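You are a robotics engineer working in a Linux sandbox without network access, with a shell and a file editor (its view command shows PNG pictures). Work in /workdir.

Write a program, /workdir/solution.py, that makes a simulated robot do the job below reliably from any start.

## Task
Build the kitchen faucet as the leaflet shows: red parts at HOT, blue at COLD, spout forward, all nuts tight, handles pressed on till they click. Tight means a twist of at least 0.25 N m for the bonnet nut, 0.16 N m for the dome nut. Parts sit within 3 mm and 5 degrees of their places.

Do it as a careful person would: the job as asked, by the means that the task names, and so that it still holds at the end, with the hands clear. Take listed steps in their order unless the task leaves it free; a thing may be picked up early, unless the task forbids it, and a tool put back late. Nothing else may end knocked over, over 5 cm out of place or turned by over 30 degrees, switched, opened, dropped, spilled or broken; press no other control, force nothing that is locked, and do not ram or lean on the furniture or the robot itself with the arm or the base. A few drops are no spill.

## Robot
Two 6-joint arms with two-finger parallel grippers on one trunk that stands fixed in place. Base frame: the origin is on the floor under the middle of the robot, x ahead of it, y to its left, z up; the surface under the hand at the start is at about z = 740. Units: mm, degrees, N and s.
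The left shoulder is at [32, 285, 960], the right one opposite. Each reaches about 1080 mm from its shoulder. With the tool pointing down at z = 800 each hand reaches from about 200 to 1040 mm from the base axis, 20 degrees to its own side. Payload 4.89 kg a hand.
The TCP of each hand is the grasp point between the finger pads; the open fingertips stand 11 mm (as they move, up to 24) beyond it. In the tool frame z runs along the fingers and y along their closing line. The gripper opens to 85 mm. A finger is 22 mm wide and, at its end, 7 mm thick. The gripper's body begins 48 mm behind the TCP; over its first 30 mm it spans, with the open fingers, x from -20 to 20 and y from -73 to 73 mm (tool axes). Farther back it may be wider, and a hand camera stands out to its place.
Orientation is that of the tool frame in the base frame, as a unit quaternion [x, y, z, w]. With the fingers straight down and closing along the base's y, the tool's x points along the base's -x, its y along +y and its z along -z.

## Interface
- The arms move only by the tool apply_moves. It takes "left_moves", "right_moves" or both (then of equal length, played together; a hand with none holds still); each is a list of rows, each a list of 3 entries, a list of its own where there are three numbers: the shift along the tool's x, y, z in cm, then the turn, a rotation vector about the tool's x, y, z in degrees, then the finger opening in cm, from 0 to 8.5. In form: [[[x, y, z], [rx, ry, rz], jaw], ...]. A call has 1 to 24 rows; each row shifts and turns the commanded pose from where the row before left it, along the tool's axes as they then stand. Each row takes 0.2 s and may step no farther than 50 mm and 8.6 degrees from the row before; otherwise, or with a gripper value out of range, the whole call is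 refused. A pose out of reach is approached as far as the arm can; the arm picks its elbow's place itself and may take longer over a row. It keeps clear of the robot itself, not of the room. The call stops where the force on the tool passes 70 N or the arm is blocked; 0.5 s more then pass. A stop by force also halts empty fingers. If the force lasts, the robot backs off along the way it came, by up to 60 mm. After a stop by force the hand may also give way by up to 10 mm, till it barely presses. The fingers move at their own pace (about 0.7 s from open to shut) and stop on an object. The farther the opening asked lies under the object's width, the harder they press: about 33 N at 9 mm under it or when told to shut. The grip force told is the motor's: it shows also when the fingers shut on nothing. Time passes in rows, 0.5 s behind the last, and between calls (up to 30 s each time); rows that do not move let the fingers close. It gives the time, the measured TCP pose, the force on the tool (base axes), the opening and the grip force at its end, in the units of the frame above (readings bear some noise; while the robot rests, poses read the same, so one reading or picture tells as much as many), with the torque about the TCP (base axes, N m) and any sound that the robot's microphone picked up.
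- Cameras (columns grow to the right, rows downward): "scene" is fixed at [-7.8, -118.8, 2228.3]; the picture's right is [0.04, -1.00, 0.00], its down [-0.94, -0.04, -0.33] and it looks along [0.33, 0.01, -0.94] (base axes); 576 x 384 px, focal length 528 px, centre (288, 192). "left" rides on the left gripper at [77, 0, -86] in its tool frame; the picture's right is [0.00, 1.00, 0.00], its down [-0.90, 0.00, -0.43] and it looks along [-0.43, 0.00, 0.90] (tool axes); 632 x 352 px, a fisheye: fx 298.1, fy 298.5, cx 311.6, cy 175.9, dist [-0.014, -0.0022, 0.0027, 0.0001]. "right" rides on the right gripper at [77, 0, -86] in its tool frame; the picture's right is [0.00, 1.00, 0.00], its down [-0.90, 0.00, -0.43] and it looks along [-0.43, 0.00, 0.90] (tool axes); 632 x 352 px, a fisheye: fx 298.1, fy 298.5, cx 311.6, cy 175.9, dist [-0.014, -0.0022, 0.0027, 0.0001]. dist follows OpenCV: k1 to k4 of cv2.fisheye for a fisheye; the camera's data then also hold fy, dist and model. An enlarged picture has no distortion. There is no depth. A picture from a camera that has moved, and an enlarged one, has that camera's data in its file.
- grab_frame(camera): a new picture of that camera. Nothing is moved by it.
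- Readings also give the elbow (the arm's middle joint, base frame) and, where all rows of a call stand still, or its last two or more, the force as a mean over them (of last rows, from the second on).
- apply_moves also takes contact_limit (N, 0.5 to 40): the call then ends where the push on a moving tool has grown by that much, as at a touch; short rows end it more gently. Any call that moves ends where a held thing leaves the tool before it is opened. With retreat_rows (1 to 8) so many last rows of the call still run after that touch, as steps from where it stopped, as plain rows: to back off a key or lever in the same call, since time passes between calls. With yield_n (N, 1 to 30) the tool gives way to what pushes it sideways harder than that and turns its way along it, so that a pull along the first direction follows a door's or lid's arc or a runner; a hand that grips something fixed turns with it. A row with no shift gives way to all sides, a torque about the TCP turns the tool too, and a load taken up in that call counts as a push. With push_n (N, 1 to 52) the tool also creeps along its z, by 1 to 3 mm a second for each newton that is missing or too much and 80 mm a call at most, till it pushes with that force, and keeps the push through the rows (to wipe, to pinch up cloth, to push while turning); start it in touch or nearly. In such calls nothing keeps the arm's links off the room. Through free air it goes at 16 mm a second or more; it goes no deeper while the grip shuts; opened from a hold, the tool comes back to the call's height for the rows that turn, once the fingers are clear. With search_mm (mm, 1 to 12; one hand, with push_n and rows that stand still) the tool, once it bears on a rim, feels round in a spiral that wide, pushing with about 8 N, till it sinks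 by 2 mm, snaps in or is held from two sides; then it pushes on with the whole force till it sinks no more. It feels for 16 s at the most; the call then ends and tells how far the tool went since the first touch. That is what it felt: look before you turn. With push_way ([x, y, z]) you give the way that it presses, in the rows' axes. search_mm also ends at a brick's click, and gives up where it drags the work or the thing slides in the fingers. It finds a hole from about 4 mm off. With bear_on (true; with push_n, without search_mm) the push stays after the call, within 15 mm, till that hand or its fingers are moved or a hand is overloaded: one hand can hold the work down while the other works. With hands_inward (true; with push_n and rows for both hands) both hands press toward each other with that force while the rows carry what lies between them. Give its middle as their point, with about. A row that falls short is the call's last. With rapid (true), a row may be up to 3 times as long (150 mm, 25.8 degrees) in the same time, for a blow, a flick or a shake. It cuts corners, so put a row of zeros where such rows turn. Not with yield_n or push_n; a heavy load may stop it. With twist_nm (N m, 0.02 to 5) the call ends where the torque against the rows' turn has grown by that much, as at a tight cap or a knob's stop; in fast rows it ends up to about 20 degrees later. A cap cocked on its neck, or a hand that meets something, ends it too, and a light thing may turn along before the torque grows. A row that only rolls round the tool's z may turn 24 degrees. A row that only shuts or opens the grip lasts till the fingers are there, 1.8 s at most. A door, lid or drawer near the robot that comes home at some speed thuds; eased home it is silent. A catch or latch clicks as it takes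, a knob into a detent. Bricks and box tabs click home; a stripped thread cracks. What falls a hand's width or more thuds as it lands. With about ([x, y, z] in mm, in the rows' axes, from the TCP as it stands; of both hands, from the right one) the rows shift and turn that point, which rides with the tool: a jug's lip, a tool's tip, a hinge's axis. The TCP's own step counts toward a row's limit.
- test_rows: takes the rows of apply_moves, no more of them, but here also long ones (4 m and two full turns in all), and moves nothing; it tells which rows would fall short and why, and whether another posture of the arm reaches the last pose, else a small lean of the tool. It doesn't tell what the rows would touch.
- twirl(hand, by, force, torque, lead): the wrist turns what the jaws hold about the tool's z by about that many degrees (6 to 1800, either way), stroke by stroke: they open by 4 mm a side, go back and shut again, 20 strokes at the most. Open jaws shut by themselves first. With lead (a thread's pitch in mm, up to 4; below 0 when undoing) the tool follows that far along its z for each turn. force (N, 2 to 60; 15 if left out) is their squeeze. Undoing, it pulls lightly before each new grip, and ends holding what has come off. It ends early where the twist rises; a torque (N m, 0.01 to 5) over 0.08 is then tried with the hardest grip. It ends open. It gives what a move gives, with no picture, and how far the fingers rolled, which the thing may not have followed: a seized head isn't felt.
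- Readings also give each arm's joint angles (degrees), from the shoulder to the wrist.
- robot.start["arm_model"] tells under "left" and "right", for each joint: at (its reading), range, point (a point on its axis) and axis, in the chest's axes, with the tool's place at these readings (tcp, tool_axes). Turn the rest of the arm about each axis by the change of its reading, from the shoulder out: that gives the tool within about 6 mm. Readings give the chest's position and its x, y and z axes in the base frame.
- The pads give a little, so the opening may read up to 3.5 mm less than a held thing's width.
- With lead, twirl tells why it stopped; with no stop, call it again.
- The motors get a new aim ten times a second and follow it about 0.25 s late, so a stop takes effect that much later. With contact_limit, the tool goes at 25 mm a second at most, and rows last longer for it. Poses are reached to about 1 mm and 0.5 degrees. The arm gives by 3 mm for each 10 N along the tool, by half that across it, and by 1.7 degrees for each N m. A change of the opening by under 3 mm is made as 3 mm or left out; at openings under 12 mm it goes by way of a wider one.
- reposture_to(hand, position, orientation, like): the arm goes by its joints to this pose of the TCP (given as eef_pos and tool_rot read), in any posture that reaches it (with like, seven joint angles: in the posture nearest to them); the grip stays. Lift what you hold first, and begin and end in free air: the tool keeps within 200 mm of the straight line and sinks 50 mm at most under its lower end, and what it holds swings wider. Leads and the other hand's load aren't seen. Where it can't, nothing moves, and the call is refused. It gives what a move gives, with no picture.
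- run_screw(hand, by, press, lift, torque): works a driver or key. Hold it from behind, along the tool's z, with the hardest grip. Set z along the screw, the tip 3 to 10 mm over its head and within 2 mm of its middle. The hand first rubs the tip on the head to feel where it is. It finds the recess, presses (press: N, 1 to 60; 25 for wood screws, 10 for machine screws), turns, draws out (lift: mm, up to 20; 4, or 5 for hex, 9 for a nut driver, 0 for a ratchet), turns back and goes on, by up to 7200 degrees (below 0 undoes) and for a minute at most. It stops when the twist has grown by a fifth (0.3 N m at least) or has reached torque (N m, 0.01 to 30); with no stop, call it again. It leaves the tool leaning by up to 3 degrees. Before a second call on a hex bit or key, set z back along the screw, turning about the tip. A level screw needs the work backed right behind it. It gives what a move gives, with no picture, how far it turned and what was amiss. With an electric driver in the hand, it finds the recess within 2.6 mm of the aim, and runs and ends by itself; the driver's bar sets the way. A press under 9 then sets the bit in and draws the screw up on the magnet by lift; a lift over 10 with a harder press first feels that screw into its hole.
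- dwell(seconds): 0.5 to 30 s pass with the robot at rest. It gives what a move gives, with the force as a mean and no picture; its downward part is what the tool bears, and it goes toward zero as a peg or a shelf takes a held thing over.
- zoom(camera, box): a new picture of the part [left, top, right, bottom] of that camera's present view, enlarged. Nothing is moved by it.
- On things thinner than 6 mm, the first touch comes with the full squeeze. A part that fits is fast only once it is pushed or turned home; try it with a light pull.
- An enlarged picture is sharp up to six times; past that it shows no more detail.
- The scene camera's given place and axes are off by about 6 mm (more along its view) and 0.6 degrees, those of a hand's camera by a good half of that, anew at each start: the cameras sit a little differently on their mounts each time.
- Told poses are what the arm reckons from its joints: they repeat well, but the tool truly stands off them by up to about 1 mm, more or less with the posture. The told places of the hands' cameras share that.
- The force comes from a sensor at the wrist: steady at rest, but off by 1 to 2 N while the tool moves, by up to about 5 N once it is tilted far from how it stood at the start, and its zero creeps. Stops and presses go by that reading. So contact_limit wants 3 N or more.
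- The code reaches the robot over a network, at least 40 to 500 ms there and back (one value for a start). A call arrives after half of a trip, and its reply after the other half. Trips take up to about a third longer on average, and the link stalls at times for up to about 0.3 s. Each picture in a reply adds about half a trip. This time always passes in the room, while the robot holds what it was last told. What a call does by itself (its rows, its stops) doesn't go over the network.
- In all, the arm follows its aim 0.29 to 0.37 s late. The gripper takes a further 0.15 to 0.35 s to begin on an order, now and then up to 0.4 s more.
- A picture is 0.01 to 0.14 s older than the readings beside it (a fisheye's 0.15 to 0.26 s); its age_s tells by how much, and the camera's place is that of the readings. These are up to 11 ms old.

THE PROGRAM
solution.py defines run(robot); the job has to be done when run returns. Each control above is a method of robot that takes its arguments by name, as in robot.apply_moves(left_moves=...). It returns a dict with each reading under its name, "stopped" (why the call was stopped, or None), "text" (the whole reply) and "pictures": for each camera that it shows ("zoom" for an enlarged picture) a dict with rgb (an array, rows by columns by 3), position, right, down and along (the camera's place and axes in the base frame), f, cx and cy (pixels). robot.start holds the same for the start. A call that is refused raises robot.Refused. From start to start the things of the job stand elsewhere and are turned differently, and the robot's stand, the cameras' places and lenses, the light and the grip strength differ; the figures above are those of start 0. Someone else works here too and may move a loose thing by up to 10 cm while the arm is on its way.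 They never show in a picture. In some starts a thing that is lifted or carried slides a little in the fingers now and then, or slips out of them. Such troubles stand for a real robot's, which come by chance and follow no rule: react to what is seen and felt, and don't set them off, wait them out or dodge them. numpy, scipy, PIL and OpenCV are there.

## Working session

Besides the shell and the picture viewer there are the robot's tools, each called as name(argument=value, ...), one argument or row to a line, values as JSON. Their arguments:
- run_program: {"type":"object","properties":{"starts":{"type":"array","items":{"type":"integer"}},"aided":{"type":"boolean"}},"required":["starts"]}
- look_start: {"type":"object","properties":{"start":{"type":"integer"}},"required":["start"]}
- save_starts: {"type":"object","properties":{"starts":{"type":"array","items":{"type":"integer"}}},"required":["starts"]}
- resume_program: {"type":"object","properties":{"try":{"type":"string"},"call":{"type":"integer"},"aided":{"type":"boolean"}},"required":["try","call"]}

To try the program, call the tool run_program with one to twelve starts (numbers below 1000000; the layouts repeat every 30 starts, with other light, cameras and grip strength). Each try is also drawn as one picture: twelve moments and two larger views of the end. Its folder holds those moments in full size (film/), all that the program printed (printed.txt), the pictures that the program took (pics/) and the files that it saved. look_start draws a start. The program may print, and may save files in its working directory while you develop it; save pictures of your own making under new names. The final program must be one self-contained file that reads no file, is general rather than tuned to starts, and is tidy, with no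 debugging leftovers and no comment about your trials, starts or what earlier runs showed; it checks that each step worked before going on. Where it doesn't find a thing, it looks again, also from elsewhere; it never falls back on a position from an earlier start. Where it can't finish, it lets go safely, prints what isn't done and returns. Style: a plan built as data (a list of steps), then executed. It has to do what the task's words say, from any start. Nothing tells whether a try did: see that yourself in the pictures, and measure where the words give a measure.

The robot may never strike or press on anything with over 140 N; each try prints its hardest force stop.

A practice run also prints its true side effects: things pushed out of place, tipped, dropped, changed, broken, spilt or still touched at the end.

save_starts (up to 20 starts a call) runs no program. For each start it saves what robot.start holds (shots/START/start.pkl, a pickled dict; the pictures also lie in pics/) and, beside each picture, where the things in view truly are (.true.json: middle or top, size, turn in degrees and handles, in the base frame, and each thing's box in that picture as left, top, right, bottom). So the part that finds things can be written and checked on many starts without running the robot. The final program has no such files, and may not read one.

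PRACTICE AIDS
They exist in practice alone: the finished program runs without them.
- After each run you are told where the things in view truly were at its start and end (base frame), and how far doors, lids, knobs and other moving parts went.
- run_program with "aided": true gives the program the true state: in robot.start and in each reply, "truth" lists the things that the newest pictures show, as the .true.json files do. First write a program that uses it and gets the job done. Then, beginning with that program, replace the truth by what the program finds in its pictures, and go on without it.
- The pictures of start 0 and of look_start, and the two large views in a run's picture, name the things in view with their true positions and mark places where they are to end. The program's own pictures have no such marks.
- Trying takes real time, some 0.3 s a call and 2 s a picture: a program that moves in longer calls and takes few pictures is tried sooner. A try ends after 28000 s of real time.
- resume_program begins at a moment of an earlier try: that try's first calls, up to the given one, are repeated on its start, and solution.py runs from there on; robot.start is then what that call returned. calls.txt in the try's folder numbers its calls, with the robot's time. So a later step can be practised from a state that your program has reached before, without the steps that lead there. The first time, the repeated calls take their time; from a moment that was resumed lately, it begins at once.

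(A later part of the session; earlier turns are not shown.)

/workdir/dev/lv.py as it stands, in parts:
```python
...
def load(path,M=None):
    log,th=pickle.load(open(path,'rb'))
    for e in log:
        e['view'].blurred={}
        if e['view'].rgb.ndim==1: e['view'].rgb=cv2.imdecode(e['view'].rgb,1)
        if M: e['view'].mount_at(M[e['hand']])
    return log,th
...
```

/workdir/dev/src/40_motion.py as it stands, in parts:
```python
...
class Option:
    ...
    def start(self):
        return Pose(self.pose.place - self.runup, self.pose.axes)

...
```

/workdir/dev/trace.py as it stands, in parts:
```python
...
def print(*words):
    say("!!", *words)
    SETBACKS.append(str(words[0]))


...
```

```bash
cd /workdir/runs; sed -n 1,30p 022_start42/log.txt | cut -c1-420; grep -c "test:" 022_start4*/log.txt; grep -h "test:" 022_start4*/log.txt | sed 's/.*(row [0-9]*: //; s/;.*//' | sort | uniq -c; python3 - <<'E'
import pickle
s=pickle.load(open('/workdir/shots/0/start.pkl','rb'))
print(s['arm_model']['left'])
E
```

```text
[0s c0] == look over the table
[49s c38]   chart body[508. -38.]1.07 board[236. -78.]0.73 rest[ 452. -436.]0.90 leaflet[634.  38.]0.97 | swing_spout[ 374. -550.]0.70 hot_handle[ 252. -322.]1.15 cold_handle[324. 162.]1.20 hot_cartridge[ 500. -352.]1.12 cold_cartridge[366.  96.]0.81 bonnet_nut[ 376. -304.]0.96 bonnet_nut[588. 198.]0.95 slip_ring[ 236. -114.]0.97 slip_ring[234. -44.]0.77 valve_cover[ 640. -258.]1.01 valve_cover[434. 210.]0.95 dome_nu
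[49s c38] == calibrate the left camera
[97s c63]   mount [  71. -430. -413.   11.   46.   23.] from 9 
[97s c63] == calibrate the right camera
[140s c89]   mount [ 50. 133.   1.  -3.  -1.   5.] from 9 
[140s c89] == chart the table
[140s c89]   chart body[506. -42.]1.14 board[236. -76.]0.83 rest[ 452. -434.]0.91 leaflet[632.  40.]1.06 | swing_spout[ 374. -548.]0.70 hot_handle[ 252. -320.]1.15 cold_handle[320. 156.]1.20 hot_cartridge[ 500. -352.]1.13 cold_cartridge[362.  92.]0.82 bonnet_nut[ 376. -302.]0.97 bonnet_nut[584. 194.]0.97 slip_ring[ 234. -112.]1.00 slip_ring[234. -42.]0.99 valve_cover[ 640. -256.]1.01 valve_cover[430. 206.]0.98 dome_n
[140s c89] == mount the seat washer at HOT
[152s c95]    fit [325.9 -99.7 739.9] tilt 0.0 m 0.96 v30,31 
[152s c95]   inspect [325.9 -99.7 739.9] tilt 0.0 m 0.96 true [326.0, -100.0, 743.0] tilt 0 
[156s c98]    straddle? [325.6 -99.7 739.9] tilt 0.0 m 0.97 raw 0.97 v32 
[160s c99]   straddle right [325.8 -99.6 740. ] tilt 0.0 m 0.94 tool [326.1 -99.7 765.5] yaw -90 tilt 0 jaw 33 v32 
[161s c101]   grasp open 17.7 held [-0.1 -0.5 25.6] m 0.91 slant 0 able ['left', 'right'] 
[168s c106]    fixture [522.   54.6 790. ] tilt 0.0 m 1.00 moved 2.2 v34 
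[168s c106]   seat [522.   54.6 790. ] yaw -84 v34 
[171s c108]    watch [521.9  54.3 817.2] tilt 0.2 m 0.92 held [-0.2 -0.2 25.6] v35 
[174s c111]    watch [521.9  54.7 812.7] tilt 0.2 m 0.81 held [-0.1 -0.5 25.6] v36 
[174s c111]   lower ok [521.9  54.7 812.7] 
[182s c119]    fixture [522.1  54.8 790. ] tilt 0.0 m 0.98 moved 0.2 v37,38 
[182s c119]   sits True true [523.0, 54.0, 797.0] tilt 0 
[182s c119] == mount the seat washer at COLD
[196s c127]    fit [228.8 275.7 740.5] tilt 0.0 m 1.00 v39,40 
[196s c127]   inspect [228.8 275.7 740.5] tilt 0.0 m 1.00 true [229.0, 275.0, 743.0] tilt 0 
[201s c129]    test: right hand would fall short: row 10, 11, 12 (row 10: the arm would meet the other arm; short by 63.0 mm and 3.0 degrees; no clear posture reaches the last pose from here;
[201s c130]    test: right hand would fall short: row 9, 10, 11, 12 (row 9: the arm would meet the other arm; short by 7.0 mm and 1.0 degrees; no clear posture reaches the last pose from here
[201s c131]    test: right hand would fall short: row 10, 11, 12 (row 10: the arm would meet the other arm; short by 55.0 mm and 2.0 degrees; no clear posture reaches the last pose from here;
[201s c132]    test: right hand would fall short: row 9, 10, 11, 12 (row 9: the arm would meet the other arm; short by 7.0 mm and 1.0 degrees; no clear posture reaches the last pose from here
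[201s c133]    test: right hand would fall short: row 9, 10, 11, 12 (row 9: the arm would meet the other arm; short by 8.0 mm and 0.0 degrees; no clear posture reaches the last pose from here
[201s c134]    test: right hand would fall short: row 9, 10, 11, 12 (row 9: the arm would meet the other arm; short by 6.0 mm and 1.0 degrees; no clear posture reaches the last pose from here
022_start42/log.txt:90
022_start43/log.txt:0
022_start44/log.txt:35
022_start45/log.txt:0
022_start46/log.txt:29
022_start47/log.txt:0
022_start48/log.txt:11
022_start49/log.txt:8
    167 the arm would meet the other arm
      6 the arm would meet the robot's body
{'at': [11.74, 2.19, 0.0, 92.79, 95.03, 89.95, 11.78], 'range': [[-170.0, 170.0], [-95.0, 112.0], [0.0, 0.0], [2.0, 164.0], [-66.0, 273.0], [-170.0, 170.0], [-175.0, 175.0]], 'point': [[60.0, 420.0, 0.0], [31.9, 284.9, 0.0], [31.9, 284.9, 0.0], [74.5, 409.8, 424.7], [456.8, 330.4, 390.7], [431.0, 206.0, 390.7], [529.0, 185.6, 290.8]], 'axis': [[0.0, 0.0, -1.0], [0.2035, 0.9791, 0.0], [0.0, 0.0, 0.0], [0.2035, 0.9791, 0.0], [-0.2035, -0.9791, 0.0], [0.9791, -0.2035, 0.001], [-0.0008, 0.0011, 1.0]], 'slides': [False, False, False, False, False, False, False], 'tcp': [529.1, 185.4, 148.7], 'tool_axes': [[-1.0, -0.0006, -0.0008], [-0.0006, 1.0, -0.0011], [0.0008, -0.0011, -1.0]]}
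```

View /workdir/runs/022_start42/film.png

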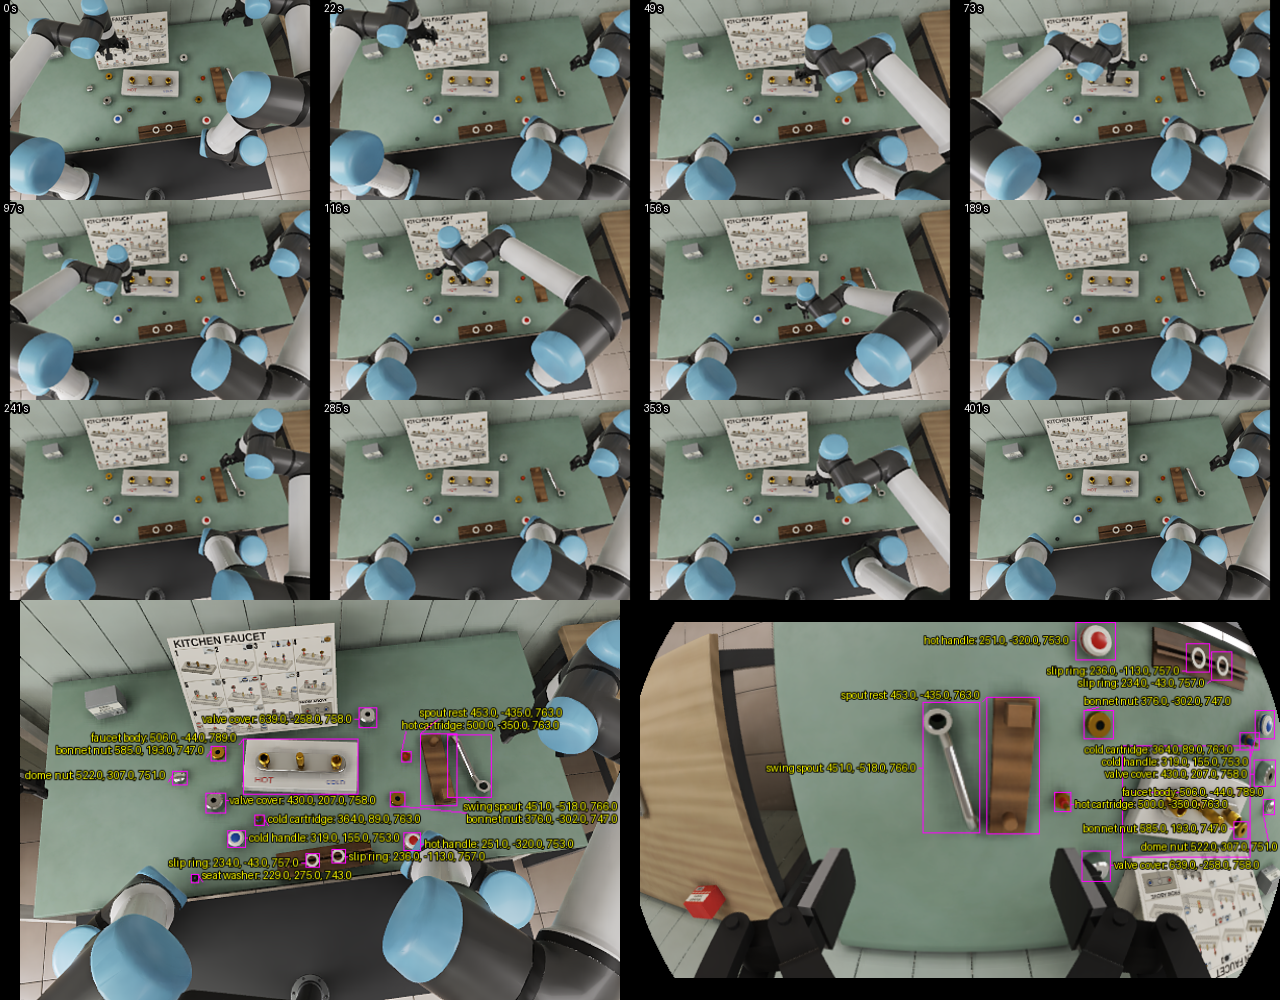

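```bash
cd /workdir/runs; f(){ sed -n "$2p" 022_start$1/log.txt | grep -v "test:" | cut -c1-190; echo; }; f 44 60,78; f 44 245,300;  f 45 33,39; f 46 60,68
```

```text
[277s c212]    straddle? [289.5 417.3 739.1] tilt 0.0 m 0.00 raw 0.83 v59 
[277s c212] !! mount the cold cartridge at COLD: the cold cartridge is no longer where it was seen
[331s c256]   chart body[502.  14.]0.98 board[254.  18.]0.83 rest[ 504. -430.]0.69 leaflet[ 630. -102.]1.12 | swing_spout[ 553. -446.]0.70 hot_handle[ 338. -318.]1.13 cold_handle[318. 326.]1
[343s c262]    sits? [524.3 -81.6 798.6] tilt 0.0 m 0.00 raw 0.59 v72,73 
[343s c262]    sits? [522.7 -80.7 796.4] tilt 3.2 m 0.00 raw 0.55 v72,73 
[348s c268]    fit [531.8 -78.3 794.3] tilt 0.0 m 0.00 v74,75 
[348s c268]   inspect [513.4 -82.6 843.3] tilt 161.3 m 0.25 true [290.0, 417.0, 763.0] tilt 0 
[348s c268]   sits False true [290.0, 417.0, 763.0] tilt 0 
[360s c274]    fit [ 309.1 -151.2  741.9] tilt 0.0 m 0.00 v76,77 
[360s c274]   inspect [ 307.6 -156.1  779.7] tilt 154.0 m 0.51 true [290.0, 417.0, 763.0] tilt 0 
[369s c277]    straddle? [ 311.  -154.8  779.7] tilt 154.0 m 0.00 raw 0.53 v78 
[369s c277] !! mount the cold cartridge at COLD: the cold cartridge is no longer where it was seen

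[1105s c703]    fixture [502.4  18.4 790. ] tilt 0.0 m 0.74 moved 2.7 v192 
[1105s c703]   seat [502.4  18.4 790. ] yaw -168 v192 
[1107s c705]    watch [500.7  17.2 839.2] tilt 1.6 m 0.96 held [58.4  0.  45.5] v193 
[1109s c707]    watch [503.9  18.5 842.3] tilt 2.0 m 0.92 held [59.8  0.2 44.3] v194 
[1111s c709]    watch [501.8  18.9 841.1] tilt 2.0 m 0.94 held [58.6 -0.2 44.7] v195 
[1114s c712]    watch [502.5  17.8 825. ] tilt 1.2 m 0.95 held [58.9  0.  45. ] v196 
[1116s c714]    watch [502.5  18.  825.2] tilt 1.2 m 0.93 held [58.8  0.1 44.7] v197 
[1116s c714]   lower STUCK [502.5  18.  825.2] 
[1119s c717]    watch [502.6  18.1 828.4] tilt 0.5 m 0.96 held [59.5  0.  44.6] v198 
[1122s c720]    watch [502.5  17.9 826.4] tilt 0.3 m 0.94 held [59.5  0.2 42.9] v199 
[1123s c722]    watch [502.1  18.1 825.2] tilt 0.5 m 0.96 held [59.2 -0.1 44. ] v200 
[1123s c722]   lower STUCK [502.1  18.1 825.2] 
[1126s c725]    watch [502.5  18.  828.4] tilt 0.1 m 0.97 held [59.6  0.1 43.8] v201 
[1129s c728]    watch [502.6  17.8 825.6] tilt 0.3 m 0.95 held [59.3  0.3 43.4] v202 
[1131s c730]    watch [502.4  17.9 825.4] tilt 0.4 m 0.94 held [59.2  0.3 43.2] v203 
[1131s c730]   lower STUCK [502.4  17.9 825.4] 
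[1134s c733]    watch [502.7  17.8 827.3] tilt 0.2 m 0.94 held [59.7  0.5 43.5] v204 
[1135s c735]    watch [502.4  18.  827.7] tilt 0.2 m 0.97 held [59.6  0.5 43.7] v205 
[1138s c738]    watch [502.   18.1 825. ] tilt 0.7 m 0.97 held [59.7 -0.1 42.5] v206 
[1140s c740]    watch [501.6  17.8 825.5] tilt 0.9 m 0.94 held [59.3  0.3 41.5] v207 
[1140s c740]   lower STUCK [501.6  17.8 825.5] 
[1143s c743]    watch [502.6  18.1 829.5] tilt 1.0 m 0.90 held [60.4  0.3 39.9] v208 
[1145s c745]    watch [502.3  17.6 827.7] tilt 0.4 m 0.92 held [60.1  0.8 41.2] v209 
[1146s c747]    watch [502.3  17.8 828.9] tilt 0.8 m 0.97 held [60.3  0.5 39.7] v210 
[1149s c750]    watch [501.8  17.8 827.3] tilt 0.9 m 0.93 held [59.9  0.7 39.5] v211 
[1151s c752]    watch [501.2  17.6 825.8] tilt 1.2 m 0.91 held [59.5  0.8 40.2] v212 
[1151s c752]   lower STUCK [501.2  17.6 825.8] 
[1154s c755]    watch [502.1  18.1 828.8] tilt 0.6 m 0.94 held [60.3  0.4 39.3] v213 
[1157s c758]    watch [501.3  17.9 828. ] tilt 1.5 m 0.91 held [59.2  0.2 39.6] v214 
[1157s c758]   lower STUCK [501.3  17.9 828. ] 
[1160s c761]    watch [502.7  17.7 829.4] tilt 1.4 m 0.94 held [60.4  0.5 39. ] v215 
[1162s c763]    watch [502.   17.5 828. ] tilt 0.6 m 0.94 held [59.5  0.4 40.3] v216 
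[1163s c765]    watch [502.7  17.5 829. ] tilt 0.6 m 0.93 held [60.1  0.6 39.3] v217 
[1166s c768]    watch [502.2  17.6 828.5] tilt 0.5 m 0.93 held [59.8  1.  38.9] v218 
[1166s c768]   lower STUCK [502.2  17.6 828.5] 
[1169s c771]    watch [501.8  17.7 828.4] tilt 0.3 m 0.95 held [60.   1.  39.2] v219 
[1172s c774]    watch [501.   16.4 825.2] tilt 2.4 m 0.94 held [59.   1.9 39.5] v220 
[1174s c776]    watch [500.2  16.6 825.4] tilt 1.9 m 0.94 held [58.7  1.6 38.6] v221 
[1174s c776]   lower STUCK [500.2  16.6 825.4] 
[1177s c779]    watch [501.1  16.4 827.6] tilt 1.5 m 0.91 held [58.5  0.8 38.2] v222 
[1179s c781]    watch [501.6  16.3 827.3] tilt 0.9 m 0.95 held [58.8  1.  38.7] v223 
[1180s c783]    watch [501.4  16.1 826.9] tilt 1.1 m 0.92 held [58.5  1.  38.9] v224 
[1183s c786]    watch [503.   16.9 827.6] tilt 3.4 m 0.94 held [60.2  0.6 38.1] v225 
[1183s c786]   lower STUCK [503.   16.9 827.6] 
[1186s c789]    watch [501.3  17.8 828.2] tilt 2.0 m 0.92 held [59.7  0.3 37.7] v226 
[1188s c791]    watch [499.7  17.5 827.3] tilt 3.2 m 0.93 held [58.2  0.5 38.3] v227 
[1190s c793]    watch [500.2  17.4 827.1] tilt 0.5 m 0.91 held [58.3  0.7 38.8] v228 
[1193s c796]    watch [500.   17.  825.2] tilt 0.6 m 0.94 held [57.9  1.2 38.5] v229 
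[1194s c798]    watch [500.6  17.4 825.6] tilt 2.3 m 0.92 held [59.   0.9 37.2] v230 
[1194s c798]   lower STUCK [500.6  17.4 825.6] 
[1196s c799] !! mount the swing spout at POST: the swing spout does not go onto its seat
[1212s c808]   set down [ 324.7 -334.1  751.2] tilt 10.6 m 0.92 tool tilt 9 yaw 80 
[1260s c848]   chart body[502.  14.]1.01 board[254.  18.]0.87 rest[ 504. -430.]0.87 leaflet[ 630. -102.]1.11 | swing_spout[ 326. -335.]0.67 slip_ring[254.  52.]0.98 dome_nut[534. 316.]0.99 
[1271s c854]    sits? [500.2  15.7 788.4] tilt 0.0 m 0.50 raw 0.50 v243,244 
[1271s c854]    sits? [500.3  15.8 788.8] tilt 2.0 m 0.49 raw 0.49 v243,244 
[1279s c860]    fit [498.3   4.4 782.4] tilt 28.7 m 0.18 v245,246 

[202s c151]    fixture [514.7   1.  790. ] tilt 0.0 m 0.86 moved 0.3 v46,47 
[202s c151]   sits True true [515.0, -1.0, 797.0] tilt 0 
[202s c151] == mount the hot cartridge at HOT
[208s c157]    fit [ 316.9 -112.1  739.1] tilt 0.0 m 0.71 v48,49 
[208s c157]   inspect [ 316.9 -112.1  739.1] tilt 0.0 m 0.71 true [317.0, -113.0, 763.0] tilt 0 
[216s c160]    straddle? [ 318.8 -111.2  739.1] tilt 0.0 m 0.00 raw 0.48 v50 
[216s c160] !! mount the hot cartridge at HOT: the hot cartridge is no longer where it was seen

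[391s c219]    sits? [479.7 -67.5 799.3] tilt 0.0 m 0.81 raw 0.81 v65,66 
[391s c219]   sits True true [479.0, -67.0, 823.0] tilt 0 
[391s c219] == mount the bonnet nut at HOT
[400s c225]    fit [410.8 288.7 739.4] tilt 0.0 m 0.80 v67,68 
[400s c225]   inspect [410.8 288.7 739.4] tilt 0.0 m 0.80 true [410.0, 289.0, 747.0] tilt 0 
[410s c228]    straddle? [411.  288.5 739.4] tilt 0.0 m 0.95 raw 0.95 v69 
[414s c229]   straddle left [410.8 288.7 739.7] tilt 0.0 m 0.86 tool [410.8 289.1 765.8] yaw -45 tilt 0 jaw 53 v69 
[417s c231] !! mount the bonnet nut at HOT: the fingers do not hold the bonnet nut
[484s c274]   chart body[488.  32.]1.17 board[268.  22.]0.87 rest[ 506. -346.]0.83 leaflet[632. 106.]1.12 | swing_spout[ 436. -249.]0.80 hot_handle[ 346. -280.]1.18 cold_handle[268. 382.]1.2
```

```bash
cd /workdir/runs; f(){ sed -n "$2p" 022_start$1/log.txt | grep -v "test:" | cut -c1-190; echo; }; f 46 290,358; f 47 178,215
```

```text
[1496s c795]   grasp open 36.0 held [ 0.5 -0.7 22.3] m 0.80 slant 0 able ['left', 'right'] 
[1505s c800]    fixture [488.1  32.4 790. ] tilt 0.0 m 0.79 moved 0.2 v233 
[1505s c800]   seat [488.1  32.4 790. ] yaw 85 v233 
[1508s c802]    watch [487.9  32.3 841.2] tilt 0.1 m 0.81 held [ 0.7 -0.7 22.3] v234 
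[1513s c805]    watch [488.8  32.9 825.8] tilt 0.1 m 0.82 held [ 0.2 -0.6 22.3] v235 
[1513s c805]   lower ok [488.8  32.9 825.8] 
[1524s c813]    sits? [488.9  32.7 824.6] tilt 0.0 m 0.68 raw 0.68 v236,237 
[1524s c813]   sits True true [488.0, 33.0, 792.0] tilt 2 
[1524s c813] == mount the dome nut at POST
[1538s c820]    fit [571.7 420.9 739.6] tilt 0.0 m 0.91 v238,239 
[1538s c820]   inspect [571.7 420.9 739.6] tilt 0.0 m 0.91 true [571.0, 421.0, 751.0] tilt 0 
[1543s c823]    straddle? [571.5 420.7 739.6] tilt 0.0 m 0.84 raw 0.84 v240 
[1547s c824]   straddle left [571.7 420.9 739.5] tilt 0.0 m 0.89 tool [571.1 421.4 766.5] yaw -30 tilt 0 jaw 50 v240 
[1550s c826]   grasp open 35.6 held [-0.6 -0.6 27. ] m 0.72 slant 0 able ['left', 'right'] 
[1559s c831]    fixture [488.   32.4 790. ] tilt 0.0 m 0.90 moved 0.2 v242 
[1559s c831]   seat [488.   32.4 790. ] yaw -80 v242 
[1562s c833]    watch [488.5  32.3 841.4] tilt 0.3 m 0.95 held [-0.7  0.1 27. ] v243 
[1566s c836]    watch [488.1  32.3 833.1] tilt 0.2 m 0.92 held [-0.9  0.  27. ] v244 
[1566s c836]   lower ok [488.1  32.3 833.1] 
[1577s c844]    sits? [488.3  32.3 832.6] tilt 0.0 m 0.97 raw 0.97 v245,246 
[1577s c844]   sits True true [487.0, 33.0, 845.0] tilt 0 
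[1577s c844] == tighten the dome nut at POST
[1584s c850]    fit [488.3  32.3 832.9] tilt 0.0 m 0.94 v247,248 
[1587s c853]    straddle? [487.9  32.1 832.9] tilt 0.0 m 0.95 raw 0.95 v249 
[1591s c854]   straddle left [488.3  32.3 832.9] tilt 0.0 m 0.89 tool [487.9  31.6 860.1] yaw -75 tilt 0 jaw 48 v249 
[1659s c855]    stop: twirl None fingers rolled: 1000.0 strokes: 7
[1684s c856]    stop: twirl the twist at the wrist rose to the torque asked for fingers rolled: 81.0 strokes: 3
[1692s c863]    sits? [488.1  32.2 828.5] tilt 0.0 m 0.93 raw 0.93 v250,251 
[1692s c863]   sits True true [487.0, 33.0, 840.0] tilt 0 
[1692s c863] == aim the spout forward
[1700s c869]    swing [488.   32.9 793.6] tilt 0.5 m 0.47 off -8.8 v252,253 
[1725s c881]    fit [488.3  32.2 828.7] tilt 0.0 m 0.92 v254,255 
[1729s c884]    straddle? [488.5  32.3 828.7] tilt 0.0 m 0.93 raw 0.93 v256 
[1735s c887]   straddle left [488.4  32.3 828.8] tilt 0.0 m 0.92 tool [489.1  32.4 855.9] yaw 30 tilt 0 jaw 48 v256 
[1748s c888]    stop: twirl the twist at the wrist rose to the torque asked for fingers rolled: 0.0 strokes: 2
[1757s c895]    sits? [488.4  32.2 828.4] tilt 0.0 m 0.92 raw 0.92 v257,258 
[1757s c895]   sits True true [487.0, 33.0, 840.0] tilt 0 
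[1765s c901]    swing [489.3  31.7 795.1] tilt 1.4 m 0.45 off -1.6 v259,260 
[1789s c913]    fit [488.4  32.2 828.1] tilt 0.0 m 0.91 v261,262 
[1794s c916]    straddle? [488.1  32.2 828.1] tilt 0.0 m 0.96 raw 0.96 v263 
[1798s c917]   straddle left [488.4  32.2 828. ] tilt 0.0 m 0.94 tool [489.   31.8 854.6] yaw -15 tilt 0 jaw 48 v263 
[1811s c918]    stop: twirl the twist at the wrist rose to the torque asked for fingers rolled: 1.0 strokes: 2
[1819s c925]    sits? [488.5  32.  828.1] tilt 0.0 m 0.92 raw 0.92 v264,265 
[1819s c925]   sits True true [487.0, 33.0, 840.0] tilt 0 
[1827s c931]    swing [488.1  32.3 795.7] tilt 1.3 m 0.50 off 1.9 v266,267 
[1850s c943]    fit [488.4  32.2 828.2] tilt 0.0 m 0.96 v268,269 
[1855s c946]    straddle? [488.5  32.2 828.2] tilt 0.0 m 0.95 raw 0.95 v270 
[1858s c947]   straddle left [488.4  32.2 828.2] tilt 0.0 m 0.94 tool [488.6  32.4 855.3] yaw 75 tilt 0 jaw 48 v270 
[1872s c948]    stop: twirl the twist at the wrist rose to the torque asked for fingers rolled: 0.0 strokes: 2
[1880s c955]    sits? [488.6  32.2 828.3] tilt 0.0 m 0.94 raw 0.94 v271,272 
[1880s c955]   sits True true [487.0, 33.0, 840.0] tilt 0 
[1888s c961]    swing [490.   32.8 794.4] tilt 3.4 m 0.51 off 1.9 v273,274 
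[1912s c973]    fit [488.6  32.3 828.5] tilt 0.0 m 0.93 v275,276 
[1920s c976]    straddle? [488.3  32.4 828.5] tilt 0.0 m 0.98 raw 0.98 v277 
[1924s c977]   straddle left [488.5  32.3 828.5] tilt 0.0 m 0.91 tool [488.3  32.3 855. ] yaw -120 tilt 0 jaw 48 v277 
[1937s c978]    stop: twirl the twist at the wrist rose to the torque asked for fingers rolled: 0.0 strokes: 2
[1945s c985]    sits? [488.1  32.1 827.8] tilt 0.0 m 0.96 raw 0.96 v278,279 
[1945s c985]   sits True true [487.0, 33.0, 840.0] tilt 0 
[1953s c991]    swing [488.6  32.  795.7] tilt 1.4 m 0.50 off -2.0 v280,281 
[1979s c1003]    fit [488.5  32.3 828.3] tilt 0.0 m 0.87 v282,283 
[1985s c1006]    straddle? [488.1  32.6 828.3] tilt 0.0 m 0.96 raw 0.96 v284 
[1991s c1009]   straddle left [488.3  32.3 828.7] tilt 0.0 m 0.91 tool [488.8  32.4 855.8] yaw 120 tilt 0 jaw 48 v284 
[2005s c1010]    stop: twirl the twist at the wrist rose to the torque asked for fingers rolled: 0.0 strokes: 2
[2013s c1017]    sits? [488.5  32.3 828.5] tilt 0.0 m 0.92 raw 0.92 v285,286 
[2013s c1017]   sits True true [487.0, 33.0, 840.0] tilt 0 
[2013s c1017] !! aim the spout forward: the spout does not stay forward
[2081s c1060]   chart body[488.  32.]1.18 board[268.  22.]0.93 rest[ 506. -346.]0.91 leaflet[632. 106.]1.11 |  
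[2094s c1066]    swing [489.7  30.4 790.7] tilt 1.2 m 0.42 off -1.2 v299,300 
[2109s c1072] !! The faucet is built.

[831s c501]    watch [609.9  53.5 840.4] tilt 0.2 m 0.82 held [ 0.1  0.4 22.7] v146 
[837s c504]    watch [609.8  53.3 792.2] tilt 0.2 m 0.82 held [-0.2  0.7 22.7] v147 
[837s c504]   lower ok [609.8  53.3 792.2] 
[844s c512]    sits? [609.6  53.3 789.6] tilt 0.0 m 0.69 raw 0.69 v148,149 
[844s c512]   sits True true [609.0, 54.0, 792.0] tilt 0 
[844s c512] == clear the way for the spout
[844s c512] == mount the swing spout at POST
[856s c519]    fit [ 768.8 -343.5  742.9] tilt 11.4 m 0.64 v150,151 
[856s c519]   inspect [ 768.8 -343.5  742.9] tilt 11.4 m 0.64 true [691.0, -311.0, 766.0] tilt 12 
[864s c522]    straddle? [ 769.3 -343.9  742.9] tilt 11.4 m 0.76 raw 0.76 v152 
[867s c523]   straddle right [ 769.2 -343.6  742.6] tilt 12.0 m 0.22 tool [ 734.3 -327.6  770.6] yaw 159 tilt 11 jaw 32 v152 
[869s c525]   grasp open 18.0 held [33.2 -0.1 34.9] m 0.95 slant 1 able ['left', 'right'] 
[872s c527]    stop: apply_moves stopped in row 12 (right hand): the held thing left the tool; the commanded pose is now the measured one
[872s c527]     heard: thud
[872s c527] !! mount the swing spout at POST: the swing spout slipped out of the right hand
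[926s c572]   chart body[610.  54.]1.11 board[350.  -8.]0.86 rest[ 580. -336.]0.90 leaflet[766. 126.]1.14 | swing_spout[ 715. -219.]0.79 slip_ring[344. -44.]1.00 dome_nut[424. 316.]0.99 
[939s c578]    sits? [607.   53.9 793.4] tilt 0.0 m 0.61 raw 0.61 v166,167 
[939s c578]   sits True true [634.0, -205.0, 766.0] tilt 12 
[939s c578] == mount the slip ring at POST
[945s c584]    fit [344.4 -43.7 754.7] tilt 0.0 m 0.87 v168,169 
[945s c584]   inspect [344.4 -43.7 754.7] tilt 0.0 m 0.87 true [344.0, -44.0, 757.0] tilt 0 
[950s c587]    straddle? [344.6 -44.  754.7] tilt 0.0 m 0.92 raw 0.92 v170 
[954s c588]   straddle right [344.5 -43.7 754.4] tilt 0.0 m 0.89 tool [344.7 -43.4 777.3] yaw 75 tilt 0 jaw 50 v170 
[956s c590]   grasp open 35.6 held [ 0.6 -0.1 22.9] m 0.78 slant 0 able ['left', 'right'] 
[962s c595]    fixture [608.7  51.9 790. ] tilt 0.0 m 0.76 moved 2.5 v172 
[962s c595]   seat [608.7  51.9 790. ] yaw 72 v172 
[965s c597]    watch [608.8  52.2 841. ] tilt 0.1 m 0.87 held [ 0.5  0.2 22.9] v173 
[968s c600]    watch [609.   52.2 826.2] tilt 0.0 m 0.96 held [ 0.6 -0.  22.9] v174 
[968s c600]   lower ok [609.   52.2 826.2] 
[976s c608]    sits? [603.8  48.5 823.6] tilt 0.0 m 0.60 raw 0.60 v175,176 
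[976s c608]    sits? [603.8  48.5 823.6] tilt 2.2 m 0.61 raw 0.61 v175,176 
[980s c614]    fit [616.5  46.6 829. ] tilt 12.0 m 0.51 v177,178 
[980s c614]   inspect [637.7  23.6 810.8] tilt 83.7 m 0.52 true [609.0, 54.0, 792.0] tilt 0 
[980s c614]   sits False true [609.0, 54.0, 792.0] tilt 0 
[980s c614] !! mount the slip ring at POST: the slip ring does not sit right
[1032s c657]   chart body[610.  52.]1.09 board[350.  -8.]0.87 rest[ 580. -336.]0.86 leaflet[766. 128.]1.13 | slip_ring[ 716. -222.]0.83 dome_nut[426. 314.]0.98 STRAY[ 621. -203.]0.00 
[1044s c663]    sits? [607.6  54.3 825.4] tilt 0.0 m 0.47 raw 0.62 v191,192 
[1044s c663]    sits? [605.7  52.5 825.1] tilt 5.1 m 0.28 raw 0.66 v191,192 
```

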